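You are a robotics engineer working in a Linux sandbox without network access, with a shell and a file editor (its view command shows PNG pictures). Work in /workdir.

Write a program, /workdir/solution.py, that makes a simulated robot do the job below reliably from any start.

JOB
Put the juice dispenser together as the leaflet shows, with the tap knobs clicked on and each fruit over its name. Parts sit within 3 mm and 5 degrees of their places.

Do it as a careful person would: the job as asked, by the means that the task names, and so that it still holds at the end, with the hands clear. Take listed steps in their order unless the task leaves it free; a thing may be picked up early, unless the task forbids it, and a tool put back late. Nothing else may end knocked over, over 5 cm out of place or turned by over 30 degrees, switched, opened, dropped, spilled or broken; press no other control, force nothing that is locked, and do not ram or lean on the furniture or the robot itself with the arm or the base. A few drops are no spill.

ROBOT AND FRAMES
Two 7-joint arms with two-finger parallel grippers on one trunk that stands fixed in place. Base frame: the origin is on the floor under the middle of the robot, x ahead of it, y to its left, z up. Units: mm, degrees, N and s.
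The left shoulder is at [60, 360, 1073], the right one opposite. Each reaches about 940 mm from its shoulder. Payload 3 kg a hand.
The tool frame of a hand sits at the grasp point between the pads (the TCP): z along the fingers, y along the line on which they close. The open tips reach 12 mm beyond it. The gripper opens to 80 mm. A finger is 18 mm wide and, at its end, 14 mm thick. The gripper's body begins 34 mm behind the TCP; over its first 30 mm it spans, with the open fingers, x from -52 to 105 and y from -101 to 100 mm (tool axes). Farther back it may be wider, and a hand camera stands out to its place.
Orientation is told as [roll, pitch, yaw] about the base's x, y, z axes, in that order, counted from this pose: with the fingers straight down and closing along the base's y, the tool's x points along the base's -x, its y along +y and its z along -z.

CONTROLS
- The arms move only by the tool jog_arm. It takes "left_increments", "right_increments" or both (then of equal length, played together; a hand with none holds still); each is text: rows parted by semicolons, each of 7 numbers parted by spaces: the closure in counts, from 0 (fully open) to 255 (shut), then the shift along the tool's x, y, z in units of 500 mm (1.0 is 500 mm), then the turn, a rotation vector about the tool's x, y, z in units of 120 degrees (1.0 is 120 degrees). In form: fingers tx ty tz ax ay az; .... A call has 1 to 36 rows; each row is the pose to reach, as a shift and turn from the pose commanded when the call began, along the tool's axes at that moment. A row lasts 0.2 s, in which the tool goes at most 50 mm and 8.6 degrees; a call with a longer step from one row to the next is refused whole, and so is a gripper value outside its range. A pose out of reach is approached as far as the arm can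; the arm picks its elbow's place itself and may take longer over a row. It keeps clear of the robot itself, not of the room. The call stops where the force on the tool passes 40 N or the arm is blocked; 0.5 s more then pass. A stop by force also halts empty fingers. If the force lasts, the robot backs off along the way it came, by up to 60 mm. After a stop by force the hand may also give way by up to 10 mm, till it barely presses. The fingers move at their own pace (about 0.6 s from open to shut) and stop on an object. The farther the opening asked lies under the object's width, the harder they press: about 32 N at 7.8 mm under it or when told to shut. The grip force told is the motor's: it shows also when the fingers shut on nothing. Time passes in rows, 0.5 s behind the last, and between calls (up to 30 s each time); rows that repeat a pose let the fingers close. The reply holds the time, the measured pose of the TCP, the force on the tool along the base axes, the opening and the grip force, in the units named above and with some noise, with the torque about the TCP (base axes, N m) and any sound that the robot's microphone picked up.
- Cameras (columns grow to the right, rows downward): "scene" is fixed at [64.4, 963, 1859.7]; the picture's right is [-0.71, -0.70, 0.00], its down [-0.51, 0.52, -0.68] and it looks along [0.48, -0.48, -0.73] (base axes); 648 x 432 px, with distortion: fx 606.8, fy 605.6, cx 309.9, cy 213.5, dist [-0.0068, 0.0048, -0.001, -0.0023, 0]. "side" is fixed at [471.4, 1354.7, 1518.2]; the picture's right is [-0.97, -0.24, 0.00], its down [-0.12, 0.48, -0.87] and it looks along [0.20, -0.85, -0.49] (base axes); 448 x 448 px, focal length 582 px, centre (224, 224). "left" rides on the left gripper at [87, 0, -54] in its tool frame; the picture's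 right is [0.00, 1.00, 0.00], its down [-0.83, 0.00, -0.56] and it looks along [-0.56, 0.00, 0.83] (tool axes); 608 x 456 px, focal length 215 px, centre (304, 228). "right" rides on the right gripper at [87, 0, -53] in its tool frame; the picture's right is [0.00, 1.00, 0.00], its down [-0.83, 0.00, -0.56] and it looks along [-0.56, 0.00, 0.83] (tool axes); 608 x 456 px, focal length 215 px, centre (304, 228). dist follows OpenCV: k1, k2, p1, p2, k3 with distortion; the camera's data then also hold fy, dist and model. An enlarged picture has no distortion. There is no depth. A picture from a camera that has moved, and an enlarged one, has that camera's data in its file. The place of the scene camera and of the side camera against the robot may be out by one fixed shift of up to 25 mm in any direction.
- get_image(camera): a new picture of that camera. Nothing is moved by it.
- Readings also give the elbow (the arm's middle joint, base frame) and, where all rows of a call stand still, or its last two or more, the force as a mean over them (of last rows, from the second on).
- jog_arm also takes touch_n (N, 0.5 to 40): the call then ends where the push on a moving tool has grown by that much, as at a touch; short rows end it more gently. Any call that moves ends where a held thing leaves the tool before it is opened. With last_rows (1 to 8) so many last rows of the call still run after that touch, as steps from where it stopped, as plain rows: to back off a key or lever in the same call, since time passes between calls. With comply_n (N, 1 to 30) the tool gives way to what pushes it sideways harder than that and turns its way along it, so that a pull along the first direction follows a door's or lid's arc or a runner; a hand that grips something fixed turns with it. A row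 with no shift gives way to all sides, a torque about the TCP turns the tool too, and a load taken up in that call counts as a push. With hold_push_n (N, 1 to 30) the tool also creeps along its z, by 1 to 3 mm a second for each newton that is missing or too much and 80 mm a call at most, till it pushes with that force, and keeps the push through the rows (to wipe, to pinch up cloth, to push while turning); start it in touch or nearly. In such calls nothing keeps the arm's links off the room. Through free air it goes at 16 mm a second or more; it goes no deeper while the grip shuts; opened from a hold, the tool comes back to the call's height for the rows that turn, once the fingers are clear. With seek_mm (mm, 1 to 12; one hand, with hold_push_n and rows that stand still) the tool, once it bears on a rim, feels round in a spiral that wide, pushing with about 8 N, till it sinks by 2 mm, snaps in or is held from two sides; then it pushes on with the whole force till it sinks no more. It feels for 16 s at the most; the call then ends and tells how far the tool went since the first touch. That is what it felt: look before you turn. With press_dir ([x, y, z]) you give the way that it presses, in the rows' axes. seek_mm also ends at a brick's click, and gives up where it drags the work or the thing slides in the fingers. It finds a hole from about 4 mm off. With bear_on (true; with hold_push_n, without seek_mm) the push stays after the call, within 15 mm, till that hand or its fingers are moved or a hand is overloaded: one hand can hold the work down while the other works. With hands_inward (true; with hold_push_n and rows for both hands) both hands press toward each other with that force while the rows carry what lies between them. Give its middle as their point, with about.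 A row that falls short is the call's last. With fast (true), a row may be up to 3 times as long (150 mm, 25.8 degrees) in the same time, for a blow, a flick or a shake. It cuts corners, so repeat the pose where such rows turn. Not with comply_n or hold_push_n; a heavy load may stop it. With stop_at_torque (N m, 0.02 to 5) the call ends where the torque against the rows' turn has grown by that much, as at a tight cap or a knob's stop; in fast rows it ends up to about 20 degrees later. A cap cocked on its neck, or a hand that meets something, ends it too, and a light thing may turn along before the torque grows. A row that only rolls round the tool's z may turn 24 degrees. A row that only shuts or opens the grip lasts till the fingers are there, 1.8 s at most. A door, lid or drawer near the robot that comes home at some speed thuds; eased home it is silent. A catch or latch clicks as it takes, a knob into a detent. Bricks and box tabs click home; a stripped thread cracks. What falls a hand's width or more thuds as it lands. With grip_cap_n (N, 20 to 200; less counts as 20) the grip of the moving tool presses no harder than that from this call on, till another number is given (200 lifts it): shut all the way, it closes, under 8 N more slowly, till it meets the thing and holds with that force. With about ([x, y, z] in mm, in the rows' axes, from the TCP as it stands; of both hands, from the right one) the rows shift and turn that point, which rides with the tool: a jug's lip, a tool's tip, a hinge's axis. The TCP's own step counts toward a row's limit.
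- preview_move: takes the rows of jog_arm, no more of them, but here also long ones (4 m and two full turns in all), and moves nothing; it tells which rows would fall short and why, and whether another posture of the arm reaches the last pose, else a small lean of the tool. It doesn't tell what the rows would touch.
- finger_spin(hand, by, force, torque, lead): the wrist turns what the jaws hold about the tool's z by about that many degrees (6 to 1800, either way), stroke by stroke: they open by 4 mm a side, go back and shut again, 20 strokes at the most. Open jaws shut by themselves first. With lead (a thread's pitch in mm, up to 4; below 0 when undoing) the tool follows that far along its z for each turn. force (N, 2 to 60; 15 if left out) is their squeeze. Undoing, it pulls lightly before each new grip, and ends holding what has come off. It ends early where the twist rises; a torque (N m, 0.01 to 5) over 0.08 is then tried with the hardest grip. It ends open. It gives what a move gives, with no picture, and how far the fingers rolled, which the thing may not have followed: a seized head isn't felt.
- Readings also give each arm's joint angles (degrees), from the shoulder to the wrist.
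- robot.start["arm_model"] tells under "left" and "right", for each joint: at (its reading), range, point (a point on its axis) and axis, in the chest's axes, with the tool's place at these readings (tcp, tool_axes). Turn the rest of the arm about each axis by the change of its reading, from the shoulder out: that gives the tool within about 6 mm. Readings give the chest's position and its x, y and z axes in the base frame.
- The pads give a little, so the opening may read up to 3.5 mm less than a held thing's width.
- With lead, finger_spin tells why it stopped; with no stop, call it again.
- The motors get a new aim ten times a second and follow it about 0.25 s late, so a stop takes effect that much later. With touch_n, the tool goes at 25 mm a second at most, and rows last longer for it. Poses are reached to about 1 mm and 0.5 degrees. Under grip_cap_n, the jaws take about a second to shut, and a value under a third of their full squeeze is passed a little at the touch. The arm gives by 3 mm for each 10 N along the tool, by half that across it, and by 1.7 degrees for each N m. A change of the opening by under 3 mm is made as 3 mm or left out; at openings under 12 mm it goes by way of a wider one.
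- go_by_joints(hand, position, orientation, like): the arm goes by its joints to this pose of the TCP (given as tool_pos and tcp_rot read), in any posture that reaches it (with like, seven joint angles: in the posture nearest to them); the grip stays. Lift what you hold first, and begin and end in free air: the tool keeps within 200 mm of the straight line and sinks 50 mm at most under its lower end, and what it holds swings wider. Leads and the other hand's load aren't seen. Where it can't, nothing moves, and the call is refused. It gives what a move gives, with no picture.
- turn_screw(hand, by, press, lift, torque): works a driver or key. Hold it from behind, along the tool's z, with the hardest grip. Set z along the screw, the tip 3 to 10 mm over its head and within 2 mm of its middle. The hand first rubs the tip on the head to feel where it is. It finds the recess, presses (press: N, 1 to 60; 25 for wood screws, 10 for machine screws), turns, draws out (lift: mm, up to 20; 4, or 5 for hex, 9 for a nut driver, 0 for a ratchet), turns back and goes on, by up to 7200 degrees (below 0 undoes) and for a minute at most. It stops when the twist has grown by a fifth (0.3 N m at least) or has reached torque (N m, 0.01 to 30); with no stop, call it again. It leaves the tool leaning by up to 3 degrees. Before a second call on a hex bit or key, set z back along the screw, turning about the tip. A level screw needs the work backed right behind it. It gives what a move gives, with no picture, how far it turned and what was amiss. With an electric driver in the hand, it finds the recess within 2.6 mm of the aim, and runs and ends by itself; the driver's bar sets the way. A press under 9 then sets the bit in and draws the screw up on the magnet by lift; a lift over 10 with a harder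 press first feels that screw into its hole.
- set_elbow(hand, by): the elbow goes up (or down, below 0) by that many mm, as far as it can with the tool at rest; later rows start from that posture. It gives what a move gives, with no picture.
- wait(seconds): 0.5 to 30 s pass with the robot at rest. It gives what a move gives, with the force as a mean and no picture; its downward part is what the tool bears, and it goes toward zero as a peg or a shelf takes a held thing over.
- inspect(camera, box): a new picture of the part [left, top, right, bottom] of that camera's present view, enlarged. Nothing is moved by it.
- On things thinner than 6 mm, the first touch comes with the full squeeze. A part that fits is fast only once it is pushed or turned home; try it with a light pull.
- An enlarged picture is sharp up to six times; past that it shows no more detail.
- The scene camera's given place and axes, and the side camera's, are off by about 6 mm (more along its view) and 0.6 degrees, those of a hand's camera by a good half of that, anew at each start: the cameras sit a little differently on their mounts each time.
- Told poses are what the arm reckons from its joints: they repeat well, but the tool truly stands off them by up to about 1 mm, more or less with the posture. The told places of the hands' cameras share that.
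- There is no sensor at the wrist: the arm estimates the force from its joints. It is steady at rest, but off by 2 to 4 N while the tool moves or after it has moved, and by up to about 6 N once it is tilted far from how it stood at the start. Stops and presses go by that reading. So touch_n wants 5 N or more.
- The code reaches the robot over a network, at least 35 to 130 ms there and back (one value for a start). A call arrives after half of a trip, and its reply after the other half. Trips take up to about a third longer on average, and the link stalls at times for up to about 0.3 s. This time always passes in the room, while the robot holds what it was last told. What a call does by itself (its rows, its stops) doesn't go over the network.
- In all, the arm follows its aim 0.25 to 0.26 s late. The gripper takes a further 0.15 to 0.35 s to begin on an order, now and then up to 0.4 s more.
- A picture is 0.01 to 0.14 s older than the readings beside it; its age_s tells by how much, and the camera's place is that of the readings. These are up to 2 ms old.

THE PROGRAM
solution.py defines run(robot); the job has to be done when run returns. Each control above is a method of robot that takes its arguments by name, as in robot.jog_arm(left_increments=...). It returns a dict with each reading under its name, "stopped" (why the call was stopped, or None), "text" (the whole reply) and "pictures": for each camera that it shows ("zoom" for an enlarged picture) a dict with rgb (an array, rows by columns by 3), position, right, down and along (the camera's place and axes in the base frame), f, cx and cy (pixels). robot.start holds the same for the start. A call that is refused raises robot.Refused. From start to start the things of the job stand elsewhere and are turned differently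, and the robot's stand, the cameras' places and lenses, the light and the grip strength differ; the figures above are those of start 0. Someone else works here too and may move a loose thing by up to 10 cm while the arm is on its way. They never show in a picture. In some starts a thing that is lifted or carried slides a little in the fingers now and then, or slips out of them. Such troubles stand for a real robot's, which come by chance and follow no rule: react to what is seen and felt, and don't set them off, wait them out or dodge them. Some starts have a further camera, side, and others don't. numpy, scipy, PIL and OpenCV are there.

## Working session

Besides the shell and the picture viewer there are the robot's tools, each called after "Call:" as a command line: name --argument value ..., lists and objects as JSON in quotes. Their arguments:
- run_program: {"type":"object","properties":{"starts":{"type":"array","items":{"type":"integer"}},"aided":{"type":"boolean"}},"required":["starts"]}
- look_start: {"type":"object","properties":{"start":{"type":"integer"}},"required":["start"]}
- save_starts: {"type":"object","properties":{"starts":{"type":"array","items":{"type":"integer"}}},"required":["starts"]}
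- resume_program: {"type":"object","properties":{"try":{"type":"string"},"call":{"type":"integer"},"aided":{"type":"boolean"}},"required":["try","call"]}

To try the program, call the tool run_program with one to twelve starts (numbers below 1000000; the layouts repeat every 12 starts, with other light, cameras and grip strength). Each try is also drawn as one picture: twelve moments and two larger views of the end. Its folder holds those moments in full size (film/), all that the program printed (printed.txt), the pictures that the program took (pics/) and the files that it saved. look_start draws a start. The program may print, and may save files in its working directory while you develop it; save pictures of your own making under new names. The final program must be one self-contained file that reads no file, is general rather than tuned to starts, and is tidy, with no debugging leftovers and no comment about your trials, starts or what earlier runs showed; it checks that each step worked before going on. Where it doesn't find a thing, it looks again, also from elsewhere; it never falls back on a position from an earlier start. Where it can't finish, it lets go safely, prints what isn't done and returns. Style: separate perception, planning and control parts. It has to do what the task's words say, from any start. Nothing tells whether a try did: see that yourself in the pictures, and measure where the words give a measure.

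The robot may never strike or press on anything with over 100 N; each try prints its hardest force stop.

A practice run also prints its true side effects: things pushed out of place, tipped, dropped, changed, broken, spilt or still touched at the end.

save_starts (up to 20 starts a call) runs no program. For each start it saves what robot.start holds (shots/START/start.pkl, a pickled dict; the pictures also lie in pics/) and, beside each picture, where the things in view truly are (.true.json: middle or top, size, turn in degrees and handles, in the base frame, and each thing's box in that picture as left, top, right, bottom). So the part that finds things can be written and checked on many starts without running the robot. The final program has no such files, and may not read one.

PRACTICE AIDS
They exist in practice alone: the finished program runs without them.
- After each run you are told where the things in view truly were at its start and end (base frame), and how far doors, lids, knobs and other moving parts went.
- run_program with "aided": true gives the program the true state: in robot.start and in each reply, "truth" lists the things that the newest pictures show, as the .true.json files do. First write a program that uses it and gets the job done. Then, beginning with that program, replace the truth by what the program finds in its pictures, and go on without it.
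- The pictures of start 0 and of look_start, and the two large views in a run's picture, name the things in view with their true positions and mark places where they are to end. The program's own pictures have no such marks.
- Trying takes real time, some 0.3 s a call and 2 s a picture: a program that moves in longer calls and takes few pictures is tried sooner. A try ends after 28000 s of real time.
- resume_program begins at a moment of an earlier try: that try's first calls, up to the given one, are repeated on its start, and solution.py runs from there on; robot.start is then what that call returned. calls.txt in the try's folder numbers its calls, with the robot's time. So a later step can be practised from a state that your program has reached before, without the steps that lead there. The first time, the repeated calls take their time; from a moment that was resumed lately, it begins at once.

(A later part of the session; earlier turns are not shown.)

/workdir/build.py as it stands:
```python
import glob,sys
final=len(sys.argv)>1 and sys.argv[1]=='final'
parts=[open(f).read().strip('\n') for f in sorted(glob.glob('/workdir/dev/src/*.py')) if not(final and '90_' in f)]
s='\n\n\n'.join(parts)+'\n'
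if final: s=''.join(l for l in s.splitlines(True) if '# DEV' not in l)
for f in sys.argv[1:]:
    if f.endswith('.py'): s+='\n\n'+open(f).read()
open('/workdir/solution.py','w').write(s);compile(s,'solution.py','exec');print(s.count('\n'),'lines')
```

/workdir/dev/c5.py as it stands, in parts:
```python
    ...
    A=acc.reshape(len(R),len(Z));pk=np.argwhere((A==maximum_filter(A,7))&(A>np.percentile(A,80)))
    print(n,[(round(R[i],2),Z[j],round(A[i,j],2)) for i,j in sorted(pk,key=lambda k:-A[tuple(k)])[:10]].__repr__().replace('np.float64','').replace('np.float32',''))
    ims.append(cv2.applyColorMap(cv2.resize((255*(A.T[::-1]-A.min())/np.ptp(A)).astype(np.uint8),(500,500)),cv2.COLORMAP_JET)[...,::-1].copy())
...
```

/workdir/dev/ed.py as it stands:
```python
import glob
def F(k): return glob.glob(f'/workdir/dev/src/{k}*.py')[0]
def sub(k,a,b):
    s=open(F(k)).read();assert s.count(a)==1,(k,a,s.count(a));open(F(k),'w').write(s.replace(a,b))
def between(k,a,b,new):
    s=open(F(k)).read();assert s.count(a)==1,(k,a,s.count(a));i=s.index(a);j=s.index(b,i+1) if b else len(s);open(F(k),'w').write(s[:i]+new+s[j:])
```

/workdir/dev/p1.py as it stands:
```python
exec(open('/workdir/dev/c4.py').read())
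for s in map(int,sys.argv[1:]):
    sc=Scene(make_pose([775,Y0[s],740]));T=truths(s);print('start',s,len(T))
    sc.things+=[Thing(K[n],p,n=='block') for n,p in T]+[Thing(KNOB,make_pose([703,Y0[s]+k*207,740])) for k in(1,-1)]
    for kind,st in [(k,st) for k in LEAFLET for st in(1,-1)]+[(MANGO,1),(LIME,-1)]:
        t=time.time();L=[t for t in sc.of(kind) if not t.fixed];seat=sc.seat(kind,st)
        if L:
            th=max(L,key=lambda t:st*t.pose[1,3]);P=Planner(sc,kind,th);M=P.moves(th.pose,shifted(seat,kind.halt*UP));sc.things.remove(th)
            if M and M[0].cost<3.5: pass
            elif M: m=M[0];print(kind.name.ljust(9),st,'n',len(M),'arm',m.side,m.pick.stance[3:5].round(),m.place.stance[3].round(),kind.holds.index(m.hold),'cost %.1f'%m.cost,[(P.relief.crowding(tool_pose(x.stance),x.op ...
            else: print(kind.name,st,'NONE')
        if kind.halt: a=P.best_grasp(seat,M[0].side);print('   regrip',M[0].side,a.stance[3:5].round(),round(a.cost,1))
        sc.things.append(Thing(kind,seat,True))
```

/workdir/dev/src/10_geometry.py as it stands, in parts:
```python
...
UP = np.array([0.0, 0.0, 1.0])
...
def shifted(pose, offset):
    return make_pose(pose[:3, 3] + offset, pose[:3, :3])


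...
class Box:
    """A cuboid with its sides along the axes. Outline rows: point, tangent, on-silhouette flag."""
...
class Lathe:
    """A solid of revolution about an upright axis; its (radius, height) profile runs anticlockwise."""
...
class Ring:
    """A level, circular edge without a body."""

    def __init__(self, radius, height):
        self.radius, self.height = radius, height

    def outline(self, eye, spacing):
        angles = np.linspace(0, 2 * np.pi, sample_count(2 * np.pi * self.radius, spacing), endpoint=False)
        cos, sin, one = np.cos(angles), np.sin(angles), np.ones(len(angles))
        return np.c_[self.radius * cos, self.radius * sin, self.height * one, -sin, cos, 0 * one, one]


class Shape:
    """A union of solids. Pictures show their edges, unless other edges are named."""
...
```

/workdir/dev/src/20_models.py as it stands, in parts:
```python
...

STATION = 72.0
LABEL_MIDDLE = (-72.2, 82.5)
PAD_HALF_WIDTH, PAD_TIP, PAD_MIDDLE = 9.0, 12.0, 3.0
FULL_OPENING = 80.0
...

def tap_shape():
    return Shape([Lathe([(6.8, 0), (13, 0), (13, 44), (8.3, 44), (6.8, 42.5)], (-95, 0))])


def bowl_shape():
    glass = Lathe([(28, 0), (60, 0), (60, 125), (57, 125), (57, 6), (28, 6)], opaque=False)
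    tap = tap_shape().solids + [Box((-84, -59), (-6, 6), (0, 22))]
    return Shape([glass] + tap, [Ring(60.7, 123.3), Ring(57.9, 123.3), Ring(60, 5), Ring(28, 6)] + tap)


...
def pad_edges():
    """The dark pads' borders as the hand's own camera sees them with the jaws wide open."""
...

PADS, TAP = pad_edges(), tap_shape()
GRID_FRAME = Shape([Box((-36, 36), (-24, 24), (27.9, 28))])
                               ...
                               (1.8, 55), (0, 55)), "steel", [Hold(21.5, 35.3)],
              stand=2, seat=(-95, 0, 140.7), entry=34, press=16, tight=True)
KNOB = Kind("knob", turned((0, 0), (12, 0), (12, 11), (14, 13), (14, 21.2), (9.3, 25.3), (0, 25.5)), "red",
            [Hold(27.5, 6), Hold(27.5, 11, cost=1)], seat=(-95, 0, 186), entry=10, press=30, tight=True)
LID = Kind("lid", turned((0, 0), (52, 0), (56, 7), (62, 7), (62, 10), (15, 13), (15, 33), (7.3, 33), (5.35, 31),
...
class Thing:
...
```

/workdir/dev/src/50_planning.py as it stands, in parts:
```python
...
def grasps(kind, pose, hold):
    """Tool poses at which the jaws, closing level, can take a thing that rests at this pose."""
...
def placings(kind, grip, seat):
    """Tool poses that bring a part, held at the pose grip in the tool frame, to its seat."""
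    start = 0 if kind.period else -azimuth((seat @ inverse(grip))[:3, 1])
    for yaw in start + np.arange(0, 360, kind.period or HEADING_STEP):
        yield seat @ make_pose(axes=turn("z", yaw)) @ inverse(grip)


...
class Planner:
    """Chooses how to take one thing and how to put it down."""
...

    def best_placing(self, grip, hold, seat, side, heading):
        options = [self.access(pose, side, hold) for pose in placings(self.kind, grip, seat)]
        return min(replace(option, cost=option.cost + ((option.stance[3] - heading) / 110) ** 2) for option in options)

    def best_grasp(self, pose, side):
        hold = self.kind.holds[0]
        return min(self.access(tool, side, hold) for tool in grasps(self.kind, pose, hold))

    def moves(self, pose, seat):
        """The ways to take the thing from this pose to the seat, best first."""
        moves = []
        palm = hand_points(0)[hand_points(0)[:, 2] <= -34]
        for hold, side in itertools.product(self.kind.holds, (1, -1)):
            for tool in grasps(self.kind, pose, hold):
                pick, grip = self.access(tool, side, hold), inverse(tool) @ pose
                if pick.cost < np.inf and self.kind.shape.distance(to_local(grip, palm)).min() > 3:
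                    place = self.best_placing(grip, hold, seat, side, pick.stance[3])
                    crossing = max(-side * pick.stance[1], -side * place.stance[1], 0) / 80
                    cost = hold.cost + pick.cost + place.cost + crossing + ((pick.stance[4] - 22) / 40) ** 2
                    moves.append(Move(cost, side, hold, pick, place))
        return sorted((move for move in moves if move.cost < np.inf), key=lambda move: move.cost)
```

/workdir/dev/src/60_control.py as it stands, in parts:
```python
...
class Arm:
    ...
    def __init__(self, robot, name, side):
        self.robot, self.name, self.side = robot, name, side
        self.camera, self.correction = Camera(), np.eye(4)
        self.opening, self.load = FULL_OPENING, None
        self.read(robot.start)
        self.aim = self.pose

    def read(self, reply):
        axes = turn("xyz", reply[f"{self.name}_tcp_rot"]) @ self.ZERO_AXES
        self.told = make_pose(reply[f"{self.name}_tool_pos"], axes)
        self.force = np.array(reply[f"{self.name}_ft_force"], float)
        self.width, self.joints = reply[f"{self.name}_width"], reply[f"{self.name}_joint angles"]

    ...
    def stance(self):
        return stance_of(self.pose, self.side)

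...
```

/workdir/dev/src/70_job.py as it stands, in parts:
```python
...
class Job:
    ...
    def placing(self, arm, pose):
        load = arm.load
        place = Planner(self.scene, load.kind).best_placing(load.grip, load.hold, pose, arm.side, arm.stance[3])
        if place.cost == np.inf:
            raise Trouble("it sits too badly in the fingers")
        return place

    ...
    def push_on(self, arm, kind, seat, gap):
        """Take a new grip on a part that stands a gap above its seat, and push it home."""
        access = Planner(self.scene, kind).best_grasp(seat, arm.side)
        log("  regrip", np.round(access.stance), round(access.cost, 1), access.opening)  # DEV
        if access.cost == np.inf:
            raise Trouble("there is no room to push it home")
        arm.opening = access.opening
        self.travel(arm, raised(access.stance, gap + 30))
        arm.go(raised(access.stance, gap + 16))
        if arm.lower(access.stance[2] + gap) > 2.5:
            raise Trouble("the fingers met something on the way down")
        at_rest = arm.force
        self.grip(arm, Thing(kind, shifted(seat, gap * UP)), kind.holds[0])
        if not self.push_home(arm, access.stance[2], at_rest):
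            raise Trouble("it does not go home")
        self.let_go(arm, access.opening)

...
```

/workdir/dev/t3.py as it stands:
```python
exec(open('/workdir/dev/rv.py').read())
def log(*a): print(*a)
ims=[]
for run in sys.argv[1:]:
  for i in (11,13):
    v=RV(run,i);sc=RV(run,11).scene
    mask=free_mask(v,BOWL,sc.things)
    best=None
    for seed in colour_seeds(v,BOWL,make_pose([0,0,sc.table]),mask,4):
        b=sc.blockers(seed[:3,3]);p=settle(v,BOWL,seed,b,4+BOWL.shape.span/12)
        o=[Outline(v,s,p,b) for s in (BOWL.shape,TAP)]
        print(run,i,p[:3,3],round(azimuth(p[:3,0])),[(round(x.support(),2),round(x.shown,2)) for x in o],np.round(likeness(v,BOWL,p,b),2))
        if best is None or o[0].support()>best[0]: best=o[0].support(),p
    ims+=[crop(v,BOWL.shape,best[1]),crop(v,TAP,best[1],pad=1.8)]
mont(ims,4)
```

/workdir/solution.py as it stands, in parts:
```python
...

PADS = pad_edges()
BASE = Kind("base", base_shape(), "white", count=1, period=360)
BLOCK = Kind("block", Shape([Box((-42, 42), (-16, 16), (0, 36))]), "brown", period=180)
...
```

View /tmp/m.png

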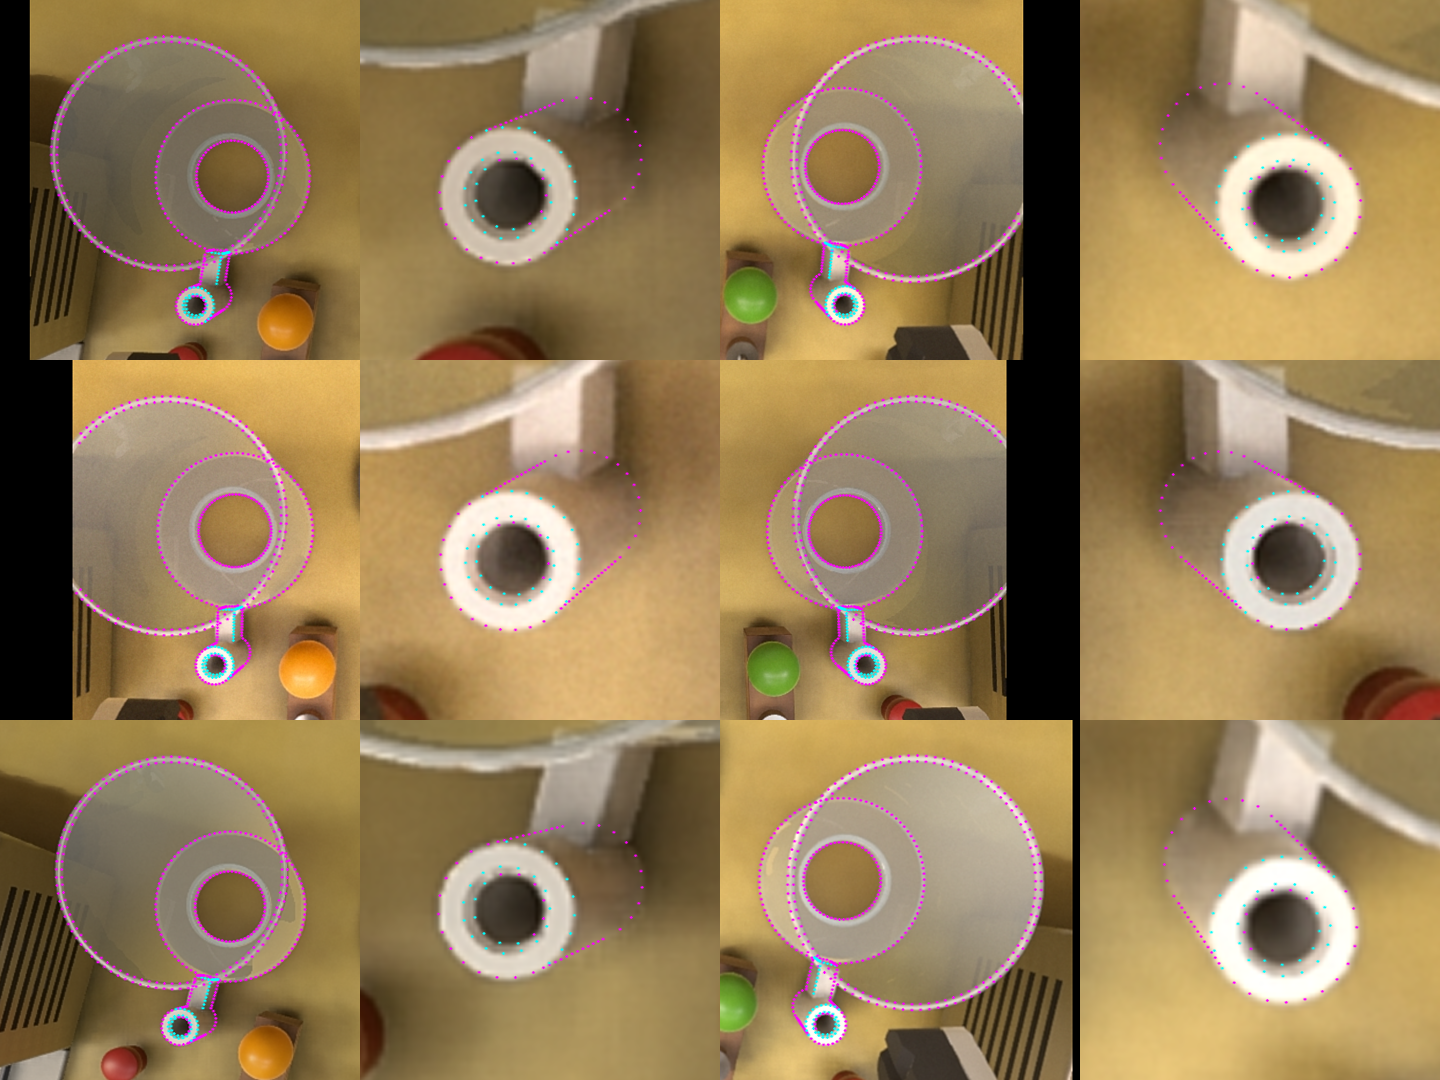

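```bash
cd /workdir && cat > /tmp/e.py <<'EOF'
exec(open('/workdir/dev/ed.py').read())
sub('10','''    def __init__(self, radius, height):
        self.radius, self.height = radius, height
''','''    def __init__(self, radius, height, at=(0, 0)):
        self.radius, self.centre = radius, np.array([*at, height], float)
        self.low, self.high = self.centre - [radius, radius, 0], self.centre + [radius, radius, 0]
''')
sub('10','''        cos, sin, one = np.cos(angles), np.sin(angles), np.ones(len(angles))
        return np.c_[self.radius * cos, self.radius * sin, self.height * one, -sin, cos, 0 * one, one]
''','''        spokes = np.c_[np.cos(angles), np.sin(angles), 0 * angles]
        return np.c_[self.centre + self.radius * spokes, np.cross(UP, spokes), np.ones(len(angles))]
''')
sub('20','''def tap_shape():
    return Shape([Lathe([(6.8, 0), (13, 0), (13, 44), (8.3, 44), (6.8, 42.5)], (-95, 0))])


''','')
sub('20','''    tap = tap_shape().solids + [Box((-84, -59), (-6, 6), (0, 22))]''','''    tap = [Lathe([(6.8, 0), (13, 0), (13, 44), (8.3, 44), (6.8, 42.5)], TAP_AXIS), Box((-84, -59), (-6, 6), (0, 22))]''')
sub('20','''STATION = 72.0
''','''STATION = 72.0
TAP_AXIS = (-95.0, 0.0)
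''')
sub('20','''PADS, TAP = pad_edges(), tap_shape()''','''PADS = pad_edges()
TAP = Shape([], [Ring(13, 44, TAP_AXIS), Ring(6.8, 42.5, TAP_AXIS)])''')
sub('20','seat=(-95, 0, 140.7)','seat=(*TAP_AXIS, 140.7)')
sub('20','seat=(-95, 0, 186)','seat=(*TAP_AXIS, 186)')
between('50','    def best_placing(','    def moves(','''    def best_of(self, poses, hold, side, heading):
        """The least awkward of these tool poses for a hand that comes with this heading."""
        options = [self.access(pose, side, hold) for pose in poses]
        return min(replace(option, cost=option.cost + ((option.stance[3] - heading) / 110) ** 2) for option in options)

''')
sub('50','self.best_placing(grip, hold, seat, side, pick.stance[3])','self.best_of(placings(self.kind, grip, seat), hold, side, pick.stance[3])')
sub('70','''        place = Planner(self.scene, load.kind).best_placing(load.grip, load.hold, pose, arm.side, arm.stance[3])''','''        tools = placings(load.kind, load.grip, pose)
        place = Planner(self.scene, load.kind).best_of(tools, load.hold, arm.side, arm.stance[3])''')
sub('70','''        access = Planner(self.scene, kind).best_grasp(seat, arm.side)''','''        hold = kind.holds[0]
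        access = Planner(self.scene, kind).best_of(grasps(kind, seat, hold), hold, arm.side, arm.stance[3])''')
sub('70','Thing(kind, shifted(seat, gap * UP)), kind.holds[0])','Thing(kind, shifted(seat, gap * UP)), hold)')
EOF
python3 /tmp/e.py && sed -i 's/a=P.best_grasp(seat,M\[0\].side)/a=P.best_of(grasps(kind,seat,kind.holds[0]),kind.holds[0],M[0].side,M[0].place.stance[3])/' dev/p1.py && python3 dev/t3.py 012_start0 012_start2 012_start7 | sed 's/np.float64//g' | awk '{print}' | cut -c1-120 | head -12; python3 dev/p1.py 0 7 2; python3 build.py
```

```text
012_start0 11 [ 849.32 -141.34  739.6 ] 0 [((0.88), (1.0)), ((1.0), (1.0))] [0.88 1.  ]
012_start0 11 [745.2  -89.98 739.6 ] 134 [((0.12), (0.59)), ((0.14), (1.0))] [0.12 0.59]
012_start0 11 [ 841.11 -270.14  739.6 ] -43 [((0.12), (1.0)), ((0.31), (1.0))] [0.01 1.  ]
012_start0 11 [ 895.99 -395.78  739.6 ] -62 [((0.12), (0.8)), ((0.59), (1.0))] [0.03 0.8 ]
start 0 20
drip pan  1 n 9 arm 1 [183. -10.] 180.0 3 cost 4.1 [(0.0, 16.5, 440), (0.4, 16.5, 516)] 0.9s
   regrip 1 [-15.  44.] 8.6
   regrip -1 [30. 44.] 7.4
mango     1 n 15 arm -1 [15. 44.] 30.0 0 cost 9.1 [(0.0, 50.0, 539), (0.0, 50.0, 685)] 0.8s
start 7 20
drip pan  1 n 7 arm 1 [182. -10.] 180.0 3 cost 4.0 [(0.0, 16.5, 440), (0.4, 16.5, 489)] 0.8s
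drip pan  -1 n 14 arm 1 [180. -10.] 180.0 3 cost 4.1 [(0.0, 16.5, 551), (0.4, 16.5, 513)] 1.1s
   regrip 1 [ 0. 44.] 9.1
   regrip 1 [45. 50.] 5.6
bearing   -1 n 158 arm 1 [-43.  30.] -15.0 0 cost 4.5 [(0.0, 27.5, 660), (1.2, 27.5, 571)] 2.0s
paddle    -1 n 8 arm -1 [-72.  38.] 0.0 0 cost 9.1 [(0.0, 27.5, 586), (3.0, 27.5, 686)] 0.7s
lid       1 n 12 arm 1 [26. 38.] 0.0 0 cost 4.1 [(0.0, 43.5, 708), (0.0, 43.5, 525)] 0.8s
start 2 20
   regrip 1 [-15.  44.] 8.2
   regrip -1 [15. 44.] 8.2
1676 linesTraceback (most recent call last):
  File "/workdir/dev/t3.py", line 14, in <module>
    ims+=[crop(v,BOWL.shape,best[1]),crop(v,TAP,best[1],pad=1.8)]
                                     ~~~~^^^^^^^^^^^^^^^^^^^^^^^
  File "<string>", line 35, in crop
  File "/workdir/dev/src/10_geometry.py", line 258, in skin
    return np.vstack([s.skin(spacing) for s in self.solids])
           ~~~~~~~~~^^^^^^^^^^^^^^^^^^^^^^^^^^^^^^^^^^^^^^^^
    return _nx.concatenate(arrs, 0, dtype=dtype, casting=casting)
           ~~~~~~~~~~~~~~~^^^^^^^^^^^^^^^^^^^^^^^^^^^^^^^^^^^^^^^
ValueError: need at least one array to concatenate
```

Call:
run_program --starts '[0,2,7,4,9,11]' --aided true

```text
start 0: the program ran to its end; ended at 488 s after 320 calls; force stops 0; side effects: none; picture: runs/013_start0/film.png
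truly, at the start (base frame, mm): drip pan middle [611.0, 303.0, 751.0], turned -87.0 degrees; drip grid middle [597.0, 377.0, 754.0], turned -91.0 degrees; bowl seal middle [592.0, 452.0, 746.0], turned -98.0 degrees; paddle bearing middle [697.0, 594.0, 748.0], turned -63.0 degrees; dispenser bowl middle [826.0, 340.0, 802.0], turned -90.0 degrees; stirring paddle middle [705.0, 503.0, 790.0], turned -95.0 degrees; bowl lid middle [843.0, 516.0, 756.0], turned -74.0 degrees; tap piston middle [713.0, 405.0, 769.0], turned -90.0 degrees; mango topper middle [757.0, -205.0, 787.0], turned -90.0 degrees; drip pan middle [625.0, -101.0, 751.0], turned -108.0 degrees; drip grid middle [635.0, -201.0, 754.0], turned -76.0 degrees; bowl seal middle [645.0, -277.0, 746.0], turned -91.0 degrees; paddle bearing middle [640.0, -384.0, 748.0], turned -67.0 degrees; dispenser bowl middle [826.0, -140.0, 802.0], turned -90.0 degrees; stirring paddle middle [727.0, -309.0, 790.0], turned -94.0 degrees; bowl lid middle [852.0, -312.0, 756.0], turned -90.0 degrees
truly, at the end (base frame, mm): drip pan middle [661.0, 171.0, 757.0], turned -90.0 degrees; drip grid middle [662.0, 170.0, 764.0], turned -90.0 degrees; bowl seal middle [780.0, 175.0, 914.0], turned -103.0 degrees; paddle bearing middle [697.0, 594.0, 748.0], turned -63.0 degrees; dispenser bowl middle [826.0, 340.0, 802.0], turned -90.0 degrees; stirring paddle middle [705.0, 503.0, 790.0], turned -95.0 degrees; bowl lid middle [843.0, 516.0, 756.0], turned -74.0 degrees; tap piston middle [713.0, 405.0, 769.0], turned -90.0 degrees; mango topper middle [757.0, -205.0, 787.0], turned -90.0 degrees; drip pan middle [660.0, 29.0, 757.0], turned -90.0 degrees; drip grid middle [660.0, 29.0, 764.0], turned -90.0 degrees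; bowl seal middle [645.0, -277.0, 746.0], turned -91.0 degrees; paddle bearing middle [640.0, -384.0, 748.0], turned -67.0 degrees; dispenser bowl middle [826.0, -140.0, 802.0], turned -90.0 degrees; stirring paddle middle [727.0, -309.0, 790.0], turned -94.0 degrees; bowl lid middle [852.0, -312.0, 756.0], turned -90.0 degrees
drip pan: it does not go in
seal: the fingers did not close on it
Stopped: DEV: missing.
Not done: seal, seal, bearing, bearing, bowl, bowl, paddle, paddle, piston, piston, knob, knob, lid, lid, mango, lime

start 2: the program ran to its end; ended at 342 s after 205 calls; force stops 0; side effects: none; picture: runs/013_start2/film.png
truly, at the start (base frame, mm): drip pan middle [626.0, 209.0, 751.0], turned -59.0 degrees; drip grid middle [606.0, 297.0, 754.0], turned -89.0 degrees; bowl seal middle [592.0, 389.0, 746.0], turned -78.0 degrees; paddle bearing middle [658.0, 463.0, 748.0], turned -78.0 degrees; dispenser bowl middle [826.0, 240.0, 802.0], turned -90.0 degrees; stirring paddle middle [702.0, 396.0, 790.0], turned -93.0 degrees; bowl lid middle [848.0, 424.0, 756.0], turned -101.0 degrees; tap piston middle [713.0, 305.0, 769.0], turned -90.0 degrees; mango topper middle [757.0, -305.0, 787.0], turned -90.0 degrees; drip pan middle [630.0, -202.0, 751.0], turned -92.0 degrees; drip grid middle [629.0, -284.0, 754.0], turned -74.0 degrees; bowl seal middle [638.0, -380.0, 746.0], turned -99.0 degrees; paddle bearing middle [571.0, -360.0, 748.0], turned -121.0 degrees; dispenser bowl middle [826.0, -240.0, 802.0], turned -90.0 degrees; stirring paddle middle [733.0, -419.0, 790.0], turned -99.0 degrees; bowl lid middle [891.0, -397.0, 756.0], turned -103.0 degrees
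truly, at the end (base frame, mm): drip pan middle [659.0, 71.0, 757.0], turned -90.0 degrees; drip grid middle [659.0, 71.0, 764.0], turned -90.0 degrees; bowl seal middle [783.0, 75.0, 912.0], turned -85.0 degrees; paddle bearing middle [658.0, 463.0, 748.0], turned -78.0 degrees; dispenser bowl middle [826.0, 240.0, 802.0], turned -90.0 degrees; stirring paddle middle [702.0, 396.0, 790.0], turned -93.0 degrees; bowl lid middle [848.0, 424.0, 756.0], turned -101.0 degrees; tap piston middle [713.0, 305.0, 769.0], turned -90.0 degrees; mango topper middle [757.0, -305.0, 787.0], turned -90.0 degrees; drip pan middle [661.0, -73.0, 757.0], turned -90.0 degrees; drip grid middle [661.0, -74.0, 764.0], turned -90.0 degrees; bowl seal middle [638.0, -380.0, 746.0], turned -99.0 degrees; paddle bearing middle [571.0, -360.0, 748.0], turned -121.0 degrees; dispenser bowl middle [826.0, -240.0, 802.0], turned -90.0 degrees; stirring paddle middle [733.0, -419.0, 790.0], turned -99.0 degrees; bowl lid middle [891.0, -397.0, 756.0], turned -103.0 degrees
seal: it slipped out of the fingers
Stopped: DEV: missing.
Not done: seal, seal, bearing, bearing, bowl, bowl, paddle, paddle, piston, piston, knob, knob, lid, lid, mango, lime

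start 7: the program ran to its end; ended at 327 s after 198 calls; force stops 0; side effects: none; picture: runs/013_start7/film.png
truly, at the start (base frame, mm): drip pan middle [619.0, 396.0, 751.0], turned -88.0 degrees; drip grid middle [633.0, 470.0, 754.0], turned -89.0 degrees; bowl seal middle [616.0, 547.0, 746.0], turned -107.0 degrees; paddle bearing middle [741.0, 707.0, 748.0], turned -122.0 degrees; dispenser bowl middle [826.0, 440.0, 802.0], turned -90.0 degrees; stirring paddle middle [712.0, 614.0, 790.0], turned -104.0 degrees; bowl lid middle [901.0, 613.0, 756.0], turned -94.0 degrees; tap piston middle [713.0, 505.0, 769.0], turned -90.0 degrees; mango topper middle [757.0, -105.0, 787.0], turned -90.0 degrees; drip pan middle [633.0, -9.0, 751.0], turned -90.0 degrees; drip grid middle [625.0, -81.0, 754.0], turned -88.0 degrees; bowl seal middle [611.0, -183.0, 746.0], turned -88.0 degrees; paddle bearing middle [598.0, -253.0, 748.0], turned -58.0 degrees; dispenser bowl middle [826.0, -40.0, 802.0], turned -90.0 degrees; stirring paddle middle [709.0, -203.0, 790.0], turned -72.0 degrees; bowl lid middle [877.0, -210.0, 756.0], turned -58.0 degrees
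truly, at the end (base frame, mm): drip pan middle [660.0, 271.0, 757.0], turned -90.0 degrees; drip grid middle [660.0, 271.0, 764.0], turned -90.0 degrees; bowl seal middle [773.0, 264.0, 912.0], turned -129.0 degrees; paddle bearing middle [741.0, 707.0, 748.0], turned -122.0 degrees; dispenser bowl middle [826.0, 440.0, 802.0], turned -90.0 degrees; stirring paddle middle [712.0, 614.0, 790.0], turned -104.0 degrees; bowl lid middle [901.0, 613.0, 756.0], turned -94.0 degrees; tap piston middle [713.0, 505.0, 769.0], turned -90.0 degrees; mango topper middle [757.0, -105.0, 787.0], turned -90.0 degrees; drip pan middle [659.0, 127.0, 757.0], turned -90.0 degrees; drip grid middle [660.0, 126.0, 764.0], turned -90.0 degrees; bowl seal middle [611.0, -183.0, 746.0], turned -88.0 degrees; paddle bearing middle [598.0, -253.0, 748.0], turned -58.0 degrees; dispenser bowl middle [826.0, -40.0, 802.0], turned -90.0 degrees; stirring paddle middle [709.0, -203.0, 790.0], turned -72.0 degrees; bowl lid middle [877.0, -210.0, 756.0], turned -58.0 degrees
seal: it does not show between the fingers
Stopped: DEV: missing.
Not done: seal, seal, bearing, bearing, bowl, bowl, paddle, paddle, piston, piston, knob, knob, lid, lid, mango, lime

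start 4: the program ran to its end; ended at 373 s after 215 calls; force stops 0; side effects: none; picture: runs/013_start4/film.png
truly, at the start (base frame, mm): drip pan middle [610.0, 217.0, 751.0], turned -109.0 degrees; drip grid middle [637.0, 304.0, 754.0], turned -96.0 degrees; bowl seal middle [615.0, 380.0, 746.0], turned -89.0 degrees; paddle bearing middle [744.0, 507.0, 748.0], turned -95.0 degrees; dispenser bowl middle [826.0, 240.0, 802.0], turned -90.0 degrees; stirring paddle middle [705.0, 439.0, 790.0], turned -85.0 degrees; bowl lid middle [854.0, 398.0, 756.0], turned -92.0 degrees; tap piston middle [713.0, 305.0, 769.0], turned -90.0 degrees; mango topper middle [757.0, -305.0, 787.0], turned -90.0 degrees; drip pan middle [611.0, -213.0, 751.0], turned -82.0 degrees; drip grid middle [626.0, -310.0, 754.0], turned -92.0 degrees; bowl seal middle [611.0, -397.0, 746.0], turned -84.0 degrees; paddle bearing middle [598.0, -472.0, 748.0], turned -119.0 degrees; dispenser bowl middle [826.0, -240.0, 802.0], turned -90.0 degrees; stirring paddle middle [710.0, -397.0, 790.0], turned -86.0 degrees; bowl lid middle [850.0, -422.0, 756.0], turned -76.0 degrees
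truly, at the end (base frame, mm): drip pan middle [659.0, 71.0, 757.0], turned -90.0 degrees; drip grid middle [659.0, 71.0, 764.0], turned -90.0 degrees; bowl seal middle [781.0, 78.0, 913.0], turned -87.0 degrees; paddle bearing middle [744.0, 507.0, 748.0], turned -95.0 degrees; dispenser bowl middle [826.0, 240.0, 802.0], turned -90.0 degrees; stirring paddle middle [705.0, 439.0, 790.0], turned -85.0 degrees; bowl lid middle [854.0, 398.0, 756.0], turned -92.0 degrees; tap piston middle [713.0, 305.0, 769.0], turned -90.0 degrees; mango topper middle [757.0, -305.0, 787.0], turned -90.0 degrees; drip pan middle [660.0, -73.0, 757.0], turned -90.0 degrees; drip grid middle [660.0, -72.0, 764.0], turned -90.0 degrees; bowl seal middle [611.0, -397.0, 746.0], turned -84.0 degrees; paddle bearing middle [598.0, -472.0, 748.0], turned -119.0 degrees; dispenser bowl middle [826.0, -240.0, 802.0], turned -90.0 degrees; stirring paddle middle [710.0, -397.0, 790.0], turned -86.0 degrees; bowl lid middle [850.0, -422.0, 756.0], turned -76.0 degrees
seal: it does not show between the fingers
Stopped: DEV: missing.
Not done: seal, seal, bearing, bearing, bowl, bowl, paddle, paddle, piston, piston, knob, knob, lid, lid, mango, lime

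start 9: the program ran to its end; ended at 338 s after 202 calls; force stops 0; side effects: none; picture: runs/013_start9/film.png
truly, at the start (base frame, mm): drip pan middle [634.0, 304.0, 751.0], turned -92.0 degrees; drip grid middle [599.0, 394.0, 754.0], turned -77.0 degrees; bowl seal middle [602.0, 496.0, 746.0], turned -84.0 degrees; paddle bearing middle [708.0, 591.0, 748.0], turned -105.0 degrees; dispenser bowl middle [826.0, 340.0, 802.0], turned -90.0 degrees; stirring paddle middle [700.0, 491.0, 790.0], turned -95.0 degrees; bowl lid middle [862.0, 544.0, 756.0], turned -97.0 degrees; tap piston middle [713.0, 405.0, 769.0], turned -90.0 degrees; mango topper middle [757.0, -205.0, 787.0], turned -90.0 degrees; drip pan middle [616.0, -127.0, 751.0], turned -84.0 degrees; drip grid middle [626.0, -212.0, 754.0], turned -83.0 degrees; bowl seal middle [606.0, -286.0, 746.0], turned -85.0 degrees; paddle bearing middle [734.0, -395.0, 748.0], turned -91.0 degrees; dispenser bowl middle [826.0, -140.0, 802.0], turned -90.0 degrees; stirring paddle middle [754.0, -295.0, 790.0], turned -83.0 degrees; bowl lid middle [888.0, -318.0, 756.0], turned -88.0 degrees
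truly, at the end (base frame, mm): drip pan middle [661.0, 171.0, 757.0], turned -90.0 degrees; drip grid middle [661.0, 171.0, 764.0], turned -90.0 degrees; bowl seal middle [780.0, 173.0, 915.0], turned -111.0 degrees; paddle bearing middle [708.0, 591.0, 748.0], turned -105.0 degrees; dispenser bowl middle [826.0, 340.0, 802.0], turned -90.0 degrees; stirring paddle middle [700.0, 491.0, 790.0], turned -95.0 degrees; bowl lid middle [862.0, 544.0, 756.0], turned -97.0 degrees; tap piston middle [713.0, 405.0, 769.0], turned -90.0 degrees; mango topper middle [757.0, -205.0, 787.0], turned -90.0 degrees; drip pan middle [661.0, 27.0, 757.0], turned -90.0 degrees; drip grid middle [662.0, 27.0, 764.0], turned -90.0 degrees; bowl seal middle [606.0, -286.0, 746.0], turned -85.0 degrees; paddle bearing middle [734.0, -395.0, 748.0], turned -91.0 degrees; dispenser bowl middle [826.0, -140.0, 802.0], turned -90.0 degrees; stirring paddle middle [754.0, -295.0, 790.0], turned -83.0 degrees; bowl lid middle [888.0, -318.0, 756.0], turned -88.0 degrees
seal: it slipped out of the fingers
Stopped: DEV: missing.
Not done: seal, seal, bearing, bearing, bowl, bowl, paddle, paddle, piston, piston, knob, knob, lid, lid, mango, lime

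start 11: the program ran to its end; ended at 356 s after 207 calls; force stops 0; side effects: none; picture: runs/013_start11/film.png
truly, at the start (base frame, mm): drip pan middle [599.0, 293.0, 751.0], turned -86.0 degrees; drip grid middle [599.0, 405.0, 754.0], turned -99.0 degrees; bowl seal middle [622.0, 486.0, 746.0], turned -72.0 degrees; paddle bearing middle [613.0, 544.0, 748.0], turned -99.0 degrees; dispenser bowl middle [826.0, 340.0, 802.0], turned -90.0 degrees; stirring paddle middle [721.0, 531.0, 790.0], turned -64.0 degrees; bowl lid middle [851.0, 531.0, 756.0], turned -92.0 degrees; tap piston middle [713.0, 405.0, 769.0], turned -90.0 degrees; mango topper middle [757.0, -205.0, 787.0], turned -90.0 degrees; drip pan middle [638.0, -90.0, 751.0], turned -91.0 degrees; drip grid middle [632.0, -187.0, 754.0], turned -105.0 degrees; bowl seal middle [593.0, -280.0, 746.0], turned -86.0 degrees; paddle bearing middle [688.0, -246.0, 748.0], turned -101.0 degrees; dispenser bowl middle [826.0, -140.0, 802.0], turned -90.0 degrees; stirring paddle middle [722.0, -325.0, 790.0], turned -106.0 degrees; bowl lid middle [855.0, -322.0, 756.0], turned -90.0 degrees
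truly, at the end (base frame, mm): drip pan middle [659.0, 171.0, 757.0], turned -90.0 degrees; drip grid middle [660.0, 172.0, 764.0], turned -90.0 degrees; bowl seal middle [767.0, 174.0, 913.0], turned -64.0 degrees; paddle bearing middle [613.0, 544.0, 748.0], turned -99.0 degrees; dispenser bowl middle [826.0, 340.0, 802.0], turned -90.0 degrees; stirring paddle middle [721.0, 531.0, 790.0], turned -64.0 degrees; bowl lid middle [851.0, 531.0, 756.0], turned -92.0 degrees; tap piston middle [713.0, 405.0, 769.0], turned -90.0 degrees; mango topper middle [757.0, -205.0, 787.0], turned -90.0 degrees; drip pan middle [661.0, 28.0, 757.0], turned -90.0 degrees; drip grid middle [660.0, 29.0, 764.0], turned -90.0 degrees; bowl seal middle [593.0, -280.0, 746.0], turned -86.0 degrees; paddle bearing middle [688.0, -246.0, 748.0], turned -101.0 degrees; dispenser bowl middle [826.0, -140.0, 802.0], turned -90.0 degrees; stirring paddle middle [722.0, -325.0, 790.0], turned -106.0 degrees; bowl lid middle [855.0, -322.0, 756.0], turned -90.0 degrees
drip pan: things have been moved
seal: it does not show between the fingers
Stopped: DEV: missing.
Not done: seal, seal, bearing, bearing, bowl, bowl, paddle, paddle, piston, piston, knob, knob, lid, lid, mango, lime
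```

```bash
cd /workdir && for s in 0 2 7 9; do echo "--- $s"; awk '/===== seal/{f=1} f' runs/013_start$s/log.txt | grep -v -E "likeness|base drift|survey" | tr -s ' ' | cut -c1-170 | head -32; done
```

```text
--- 0
 357 ===== seal 1
 363 parked -1 [ 1. -16. -11. 127. -4. 79. -8.]
 363 move 1 [591. 452. 755. 45. 12.] 45.0 0.7 0 69.5
 368 # 58
 370 # 59
 370 track d[ 0.2 -0.7 0. ] r[-0. 0. 0.] | truth [0.3 0.7 0.5] tilt 0 yaw -98.0
 376 grip 49.7 [ 8. 34. -15. 133. 6. 5. -145.]
 382 # 60
 382 support 0.45 0.57 d[-5.5 -5.6 -7.2] r[-4.1 4. 0. ]
 382 in hand d[-9.2 0. 5.4] r[-0. -5.8 -0. ] | truth [ 5.9 5.7 10.8] tilt 0 yaw -97.0
 382 # 61
 382 drift d[0.1 0.1 0.2] r[ 0. -0. -0.2]
 387 above [ 31. 37. -18. 89. -3. 43. -130.] | truth [6.3 3.9 5.5] tilt 5 yaw -112.0
 390 push [779.2 174. 937.7] [1. 0. 1.] 55.1
 392 push [779.1 174.1 935.2] [0. 1. 3.] 55.1
 393 push [778.9 173.6 930.9] [0. 0. 5.] 54.9
 394 push [778.6 173.4 926. ] [ 0. -1. 5.] 54.9
 396 push [778.5 173.8 924.7] [-2. 0. 12.] 54.9
 397 push [778.4 174.3 922.4] [-6. 3. 14.] 54.9
 398 push [778.5 174.4 921.9] [-6. 3. 18.] 54.9
 400 push [778.7 174.6 920.5] [-4. 4. 18.] 54.6
 401 push [778.7 174.6 920.2] [-4. 4. 20.] 54.6
 405 regrip [773. 172. 886. -15. 44. 0.] 8.7 69.5
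 417 grip 50.2 [ 15. 36. -4. 110. -17. -11. -164.]
 417 TROUBLE the fingers did not close on it
 422 # 62
 425 # 63
 428 # 64
 432 # 65
 435 # 66
 438 # 67
 442 # 68
--- 2
 217 ===== seal 1
 222 parked -1 [-30. -17. 18. 126. 3. 79. -15.]
 222 move 1 [591. 389. 755. 30. 12.] 15.0 0.7 0 69.5
 228 # 35
 232 # 36
 232 track d[-0.4 -0.4 0. ] r[-0. 0. -0.] | truth [ 1.2 -0.2 0.2] tilt 0 yaw -78.0
 239 grip 49.6 [ 7. 32. -10. 134. -9. 4. -142.]
 245 # 37
 245 support 0.41 0.54 d[-7.7 -2.3 -7. ] r[-1.6 5.2 0.1]
 245 in hand d[-9.3 0.2 5.2] r[-0.1 -5.4 -0.1] | truth [ 8.1 1.5 10. ] tilt 0 yaw -93.0
 245 # 38
 245 drift d[-0.4 -0.4 0.8] r[-0. -0. -0.1]
 249 above [ 22. 40. 1. 82. -12. 42. -150.] | truth [ 7.3 -0.1 5.2] tilt 5 yaw -108.0
 252 push [779.4 72.2 938.3] [1. 0. 0.] 54.7
 254 push [779.4 72.2 936.2] [-1. 1. 4.] 54.7
 255 push [778.4 71.8 931.1] [-2. -0. 6.] 54.7
 256 push [778.3 71.6 926.9] [-2. -1. 8.] 54.4
 258 push [778.2 71.3 925.3] [-4. 0. 13.] 54.4
 259 push [778.2 70.9 924.3] [-6. -1. 18.] 54.4
 260 push [778.2 70.8 924.3] [-5. 0. 20.] 54.4
 264 ! stopped in row 7 (left hand): the held thing left the tool; the commanded pose is now the measured o ['stopped in row 7 (left hand): the held thing left the tool; 
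 264 TROUBLE it slipped out of the fingers
 264 HELD 0.0 [779. 73. 966. -0. 17. 1.] | truth [ 6.8 0.2 -39.7] tilt 17 yaw -93.0
 269 # 39
 271 # 40
 274 # 41
 279 parked 1 [ -6. -28. -5. 142. -5. 56. -168.]
 286 # 42
 290 parked -1 [ -34. -30. 20. 142. 11. 57. -181.]
 293 # 43
 296 # 44
 299 # 45
--- 7
 208 ===== seal 1
 208 move 1 [616. 546. 755. 15. 12.] 15.0 0.5 0 69.5
 216 # 35
 220 # 36
 220 track d[-0.5 0.1 0. ] r[-0. 0. -0.] | truth [-0.2 0.7 0.1] tilt 0 yaw -107.0
 226 grip 49.5 [ -19. 37. 1. 125. 1. 7. -185.]
 233 # 37
 233 support 0.44 0.52 d[-8.5 -2.2 -8.1] r[-1.9 6.1 -0.1]
 233 in hand d[-0.5 0.2 0.1] r[-0.1 0.9 -0. ] | truth [1.3 1.1 0.3] tilt 0 yaw -107.0
 233 # 38
 233 drift d[-0.1 -0.5 -0.3] r[-0. -0. -0.1]
 237 above [ 9. 33. -2. 94. -5. 43. -154.] | truth [ 1.5 0.2 -0.9] tilt 1 yaw -107.0
 240 push [773.9 270.7 929.7] [ 2. 1. -1.] 55.3
 241 push [773.9 270.7 926.8] [1. 0. 3.] 55.3
 242 push [774. 270.9 926.3] [-2. 1. 10.] 55.3
 244 push [774.7 271.5 921.7] [ 0. 2. 12.] 55.3
 245 push [774.7 271.5 921.6] [-3. 2. 20.] 55.3
 249 # 39
 249 support 0.08 0.14 d[-3.9 -1.1 -7.1] r[-4.1 15.3 0. ]
 249 TROUBLE it does not show between the fingers
 249 HELD 30.3 [774. 271. 957. 15. 11. 0.] | truth [ 0.1 1. -14.7] tilt 15 yaw -105.0
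 254 # 40
 257 # 41
 260 # 42
 264 # 43
 267 # 44
 270 # 45
 273 # 46
 276 parked 1 [ -6. -28. -5. 142. -5. 56. -168.]
 281 # 47
 284 # 48
 290 parked -1 [-132. 46. 131. 140. -40. 69. -140.]
--- 9
 222 ===== seal 1
 228 parked -1 [-11. -16. -1. 127. -2. 79. -11.]
 228 move 1 [601. 496. 755. 30. 12.] 15.0 0.6 0 69.5
 233 # 35
 238 # 36
 238 track d[-0.6 0.2 -0. ] r[ 0. -0. -0.] | truth [ 0.7 -0.1 -0. ] tilt 0 yaw -84.0
 244 grip 49.8 [ -7. 34. -6. 130. 0. 5. -162.]
 250 # 37
 250 support 0.14 0.52 d[ -6.9 -1.6 -12.9] r[-1.7 6.3 -0.1]
 250 in hand d[-9.7 -0.2 11.1] r[-0. -6.5 0.1] | truth [ 6.7 0.5 10.1] tilt 1 yaw -98.0
 250 # 38
 250 drift d[-0.6 -0.3 -0.6] r[ 0. -0. -0.2]
 255 above [ 16. 33. -0. 94. -7. 35. -160.] | truth [ 4.4 -0.3 4. ] tilt 6 yaw -113.0
 258 push [778.6 172. 943.5] [-0. 0. 1.] 54.0
 259 push [778.2 171.9 939.4] [-2. 1. 2.] 54.0
 260 push [777.7 171.8 935.6] [-1. 1. 5.] 54.0
 262 push [778.1 171.8 932.4] [-0. 1. 7.] 54.0
 263 push [778. 171.8 932.2] [-3. 2. 14.] 54.0
 264 push [778.1 171.8 932. ] [-5. 2. 18.] 54.0
 266 push [778.3 171.9 931.9] [-5. 2. 20.] 54.0
 269 ! stopped in row 6 (left hand): the held thing left the tool; the commanded pose is now the measured o ['stopped in row 6 (left hand): the held thing left the tool; 
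 269 TROUBLE it slipped out of the fingers
 269 HELD 2.0 [778. 172. 970. -0. 18. -0.] | truth [ 6.4 0.9 -42.3] tilt 20 yaw -112.0
 273 # 39
 276 # 40
 279 # 41
 283 # 42
 286 # 43
 289 # 44
 292 # 45
 294 parked 1 [ -1. -29. -10. 142. -8. 56. -166.]
 302 # 46
```

```bash
cd /workdir && for s in 0; do echo "--- $s"; awk '/===== seal/{f=1} f' runs/012_start$s/log.txt | grep -v -E "likeness|base drift|survey|  # " | tr -s ' ' | cut -c1-170 | head -34; done
```

```text
--- 0
```

```bash
cd /workdir && for s in 2 7; do echo "--- $s"; awk '/===== seal/{f=1} /===== bearing/{f=0} f' runs/012_start$s/log.txt | grep -v -E "likeness|base drift|survey|  # " | tr -s ' ' | cut -c1-150 | head -50; done; python3 dev/rv.py 013_start0 60 61 013_start7 37 38 013_start9 37 013_start2 37
```

```text
--- 2
 234 ===== seal 1
 234 move 1 [589. 389. 756. 15. 44. -0.] [773. 73. 886. -15. 44. -0.] 7.5 55.5 1.5 0 0 0 69.5
 247 track d[-0.1 -0.5 0. ] r[ 0. -0. 0.] | truth [1.3 0.2 0.1] tilt 0 yaw -78.0
 252 grip 49.6 [-0.3 0.3 -0.2 -0. -0.1 0. ]
 258 support 0.5 0.49 d[-1.8 0.3 -6.8] r[ 2. 7.6 -0. ]
 258 in hand d[-0.8 -0. 0.4] r[ 0.1 -0.3 0.1] | truth [1.2 0.5 1.1] tilt 0 yaw -108.0
 258 drift d[ 0.1 -1.2 0.1] r[ 0. -0. -0.1]
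 261 above | truth [ 1.4 -2. 1.1] tilt 0 yaw -108.0
 265 push [773.1 70.8 45.5] [ 2. -1. 1.] 54.4
 266 push [773.1 70.9 41.7] [ 1. -1. 4.] 54.4
 268 push [772.8 71. 41.3] [ 1. -0. 13.] 54.4
 269 push [772.4 71.9 34.2] [0. 2. 9.] 54.4
 270 push [772.3 72.1 29.4] [-3. 3. 11.] 54.4
 272 push [772.1 71.9 24.5] [-1. 3. 9.] 54.4
 273 push [772.1 72. 19.7] [-1. 3. 10.] 54.4
 274 push [772.2 72.1 15.3] [-2. 2. 10.] 54.4
 276 push [772.1 72. 10.6] [-1. 3. 11.] 54.4
 277 push [772.3 72.1 5.1] [-1. 1. 11.] 54.4
 278 push [772.2 72.2 0.4] [-0. 3. 12.] 54.4
 280 push [771.8 72. -1.5] [-2. 4. 18.] 54.4
 281 push [771.8 72. -1.5] [-1. 4. 21.] 54.4
 281 gap -1.5 False
 286 left d[0.2 0.4 0.8] r[ 0.4 0.5 -0. ] [0.97 0.48] | truth [ 0.4 -1. 0.1] tilt 0 yaw -107.0
 286 ===== seal -1
 286 move -1 [ 636. -379. 756. -45. 44. 0.] [773. -73. 886. 15. 44. -0.] 11.6 55.5 1.5 0 0 0 69.5
 286 preview: right hand would fall short: row 12, 13, 14, 15 (row 12: joint 7 at its end (1 is at the shoulder); short by 3.0 mm and 9.0 degrees; ano
 286 move -1 [ 636. -382. 756. -300. 44. 0.] [ 775. -74. 886. -270. 44. -0.] 12.5 55.5 1.5 0 0 0 69.5
 299 track d[-0.6 -0.6 -0. ] r[ 0. -0. 0.] | truth [1.2 0.7 0.1] tilt 0 yaw -99.0
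 305 grip 49.3 [-0.5 -0.1 0.4 0.3 -0.1 -0.2]
 312 support 0.46 0.55 d[-0.1 -1.4 -3.7] r[-3.3 0.1 -0. ]
 312 in hand d[-1.3 -0.1 0.4] r[ 0.1 -0.1 0.1] | truth [0.3 1. 1. ] tilt 0 yaw -69.0
 312 drift d[ 0.3 -1.3 -0.2] r[ 0. -0. -0.1]
 315 above | truth [ 0.2 -0. 0.1] tilt 0 yaw -69.0
 318 push [775.3 -74.8 44.8] [0. 1. 1.] 54.4
 320 push [775.1 -74.6 41.9] [-2. 1. 4.] 54.4
 321 push [775.7 -74.6 41. ] [-1. 1. 10.] 54.4
 323 push [775.6 -74.8 40.8] [-3. 1. 18.] 54.4
 324 push [775.5 -75.2 36.4] [-5. -0. 16.] 54.4
 325 push [775.5 -75.3 34.7] [-3. 1. 19.] 54.4
 326 push [775.3 -75.2 32.5] [-0. 1. 16.] 54.4
 328 push [775.4 -75.4 28.8] [-0. 0. 17.] 54.4
 329 push [775.4 -75.3 26.3] [-4. -2. 19.] 54.4
 330 push [775.3 -75.3 24.3] [-1. 0. 18.] 54.4
 332 push [775.4 -75.1 21.4] [-3. 0. 17.] 54.4
 333 push [775.3 -75.2 19.2] [-2. 0. 17.] 54.4
 334 push [775.4 -75.1 16. ] [-2. -0. 16.] 54.4
 336 push [775.3 -75.2 12.6] [-2. 0. 17.] 54.4
 337 push [775.2 -75.4 9.3] [-3. 0. 17.] 54.4
 338 push [775.4 -75.2 6.9] [-2. -1. 18.] 54.4
 340 push [775.3 -75.3 4.6] [-3. -1. 17.] 54.4
--- 7
```

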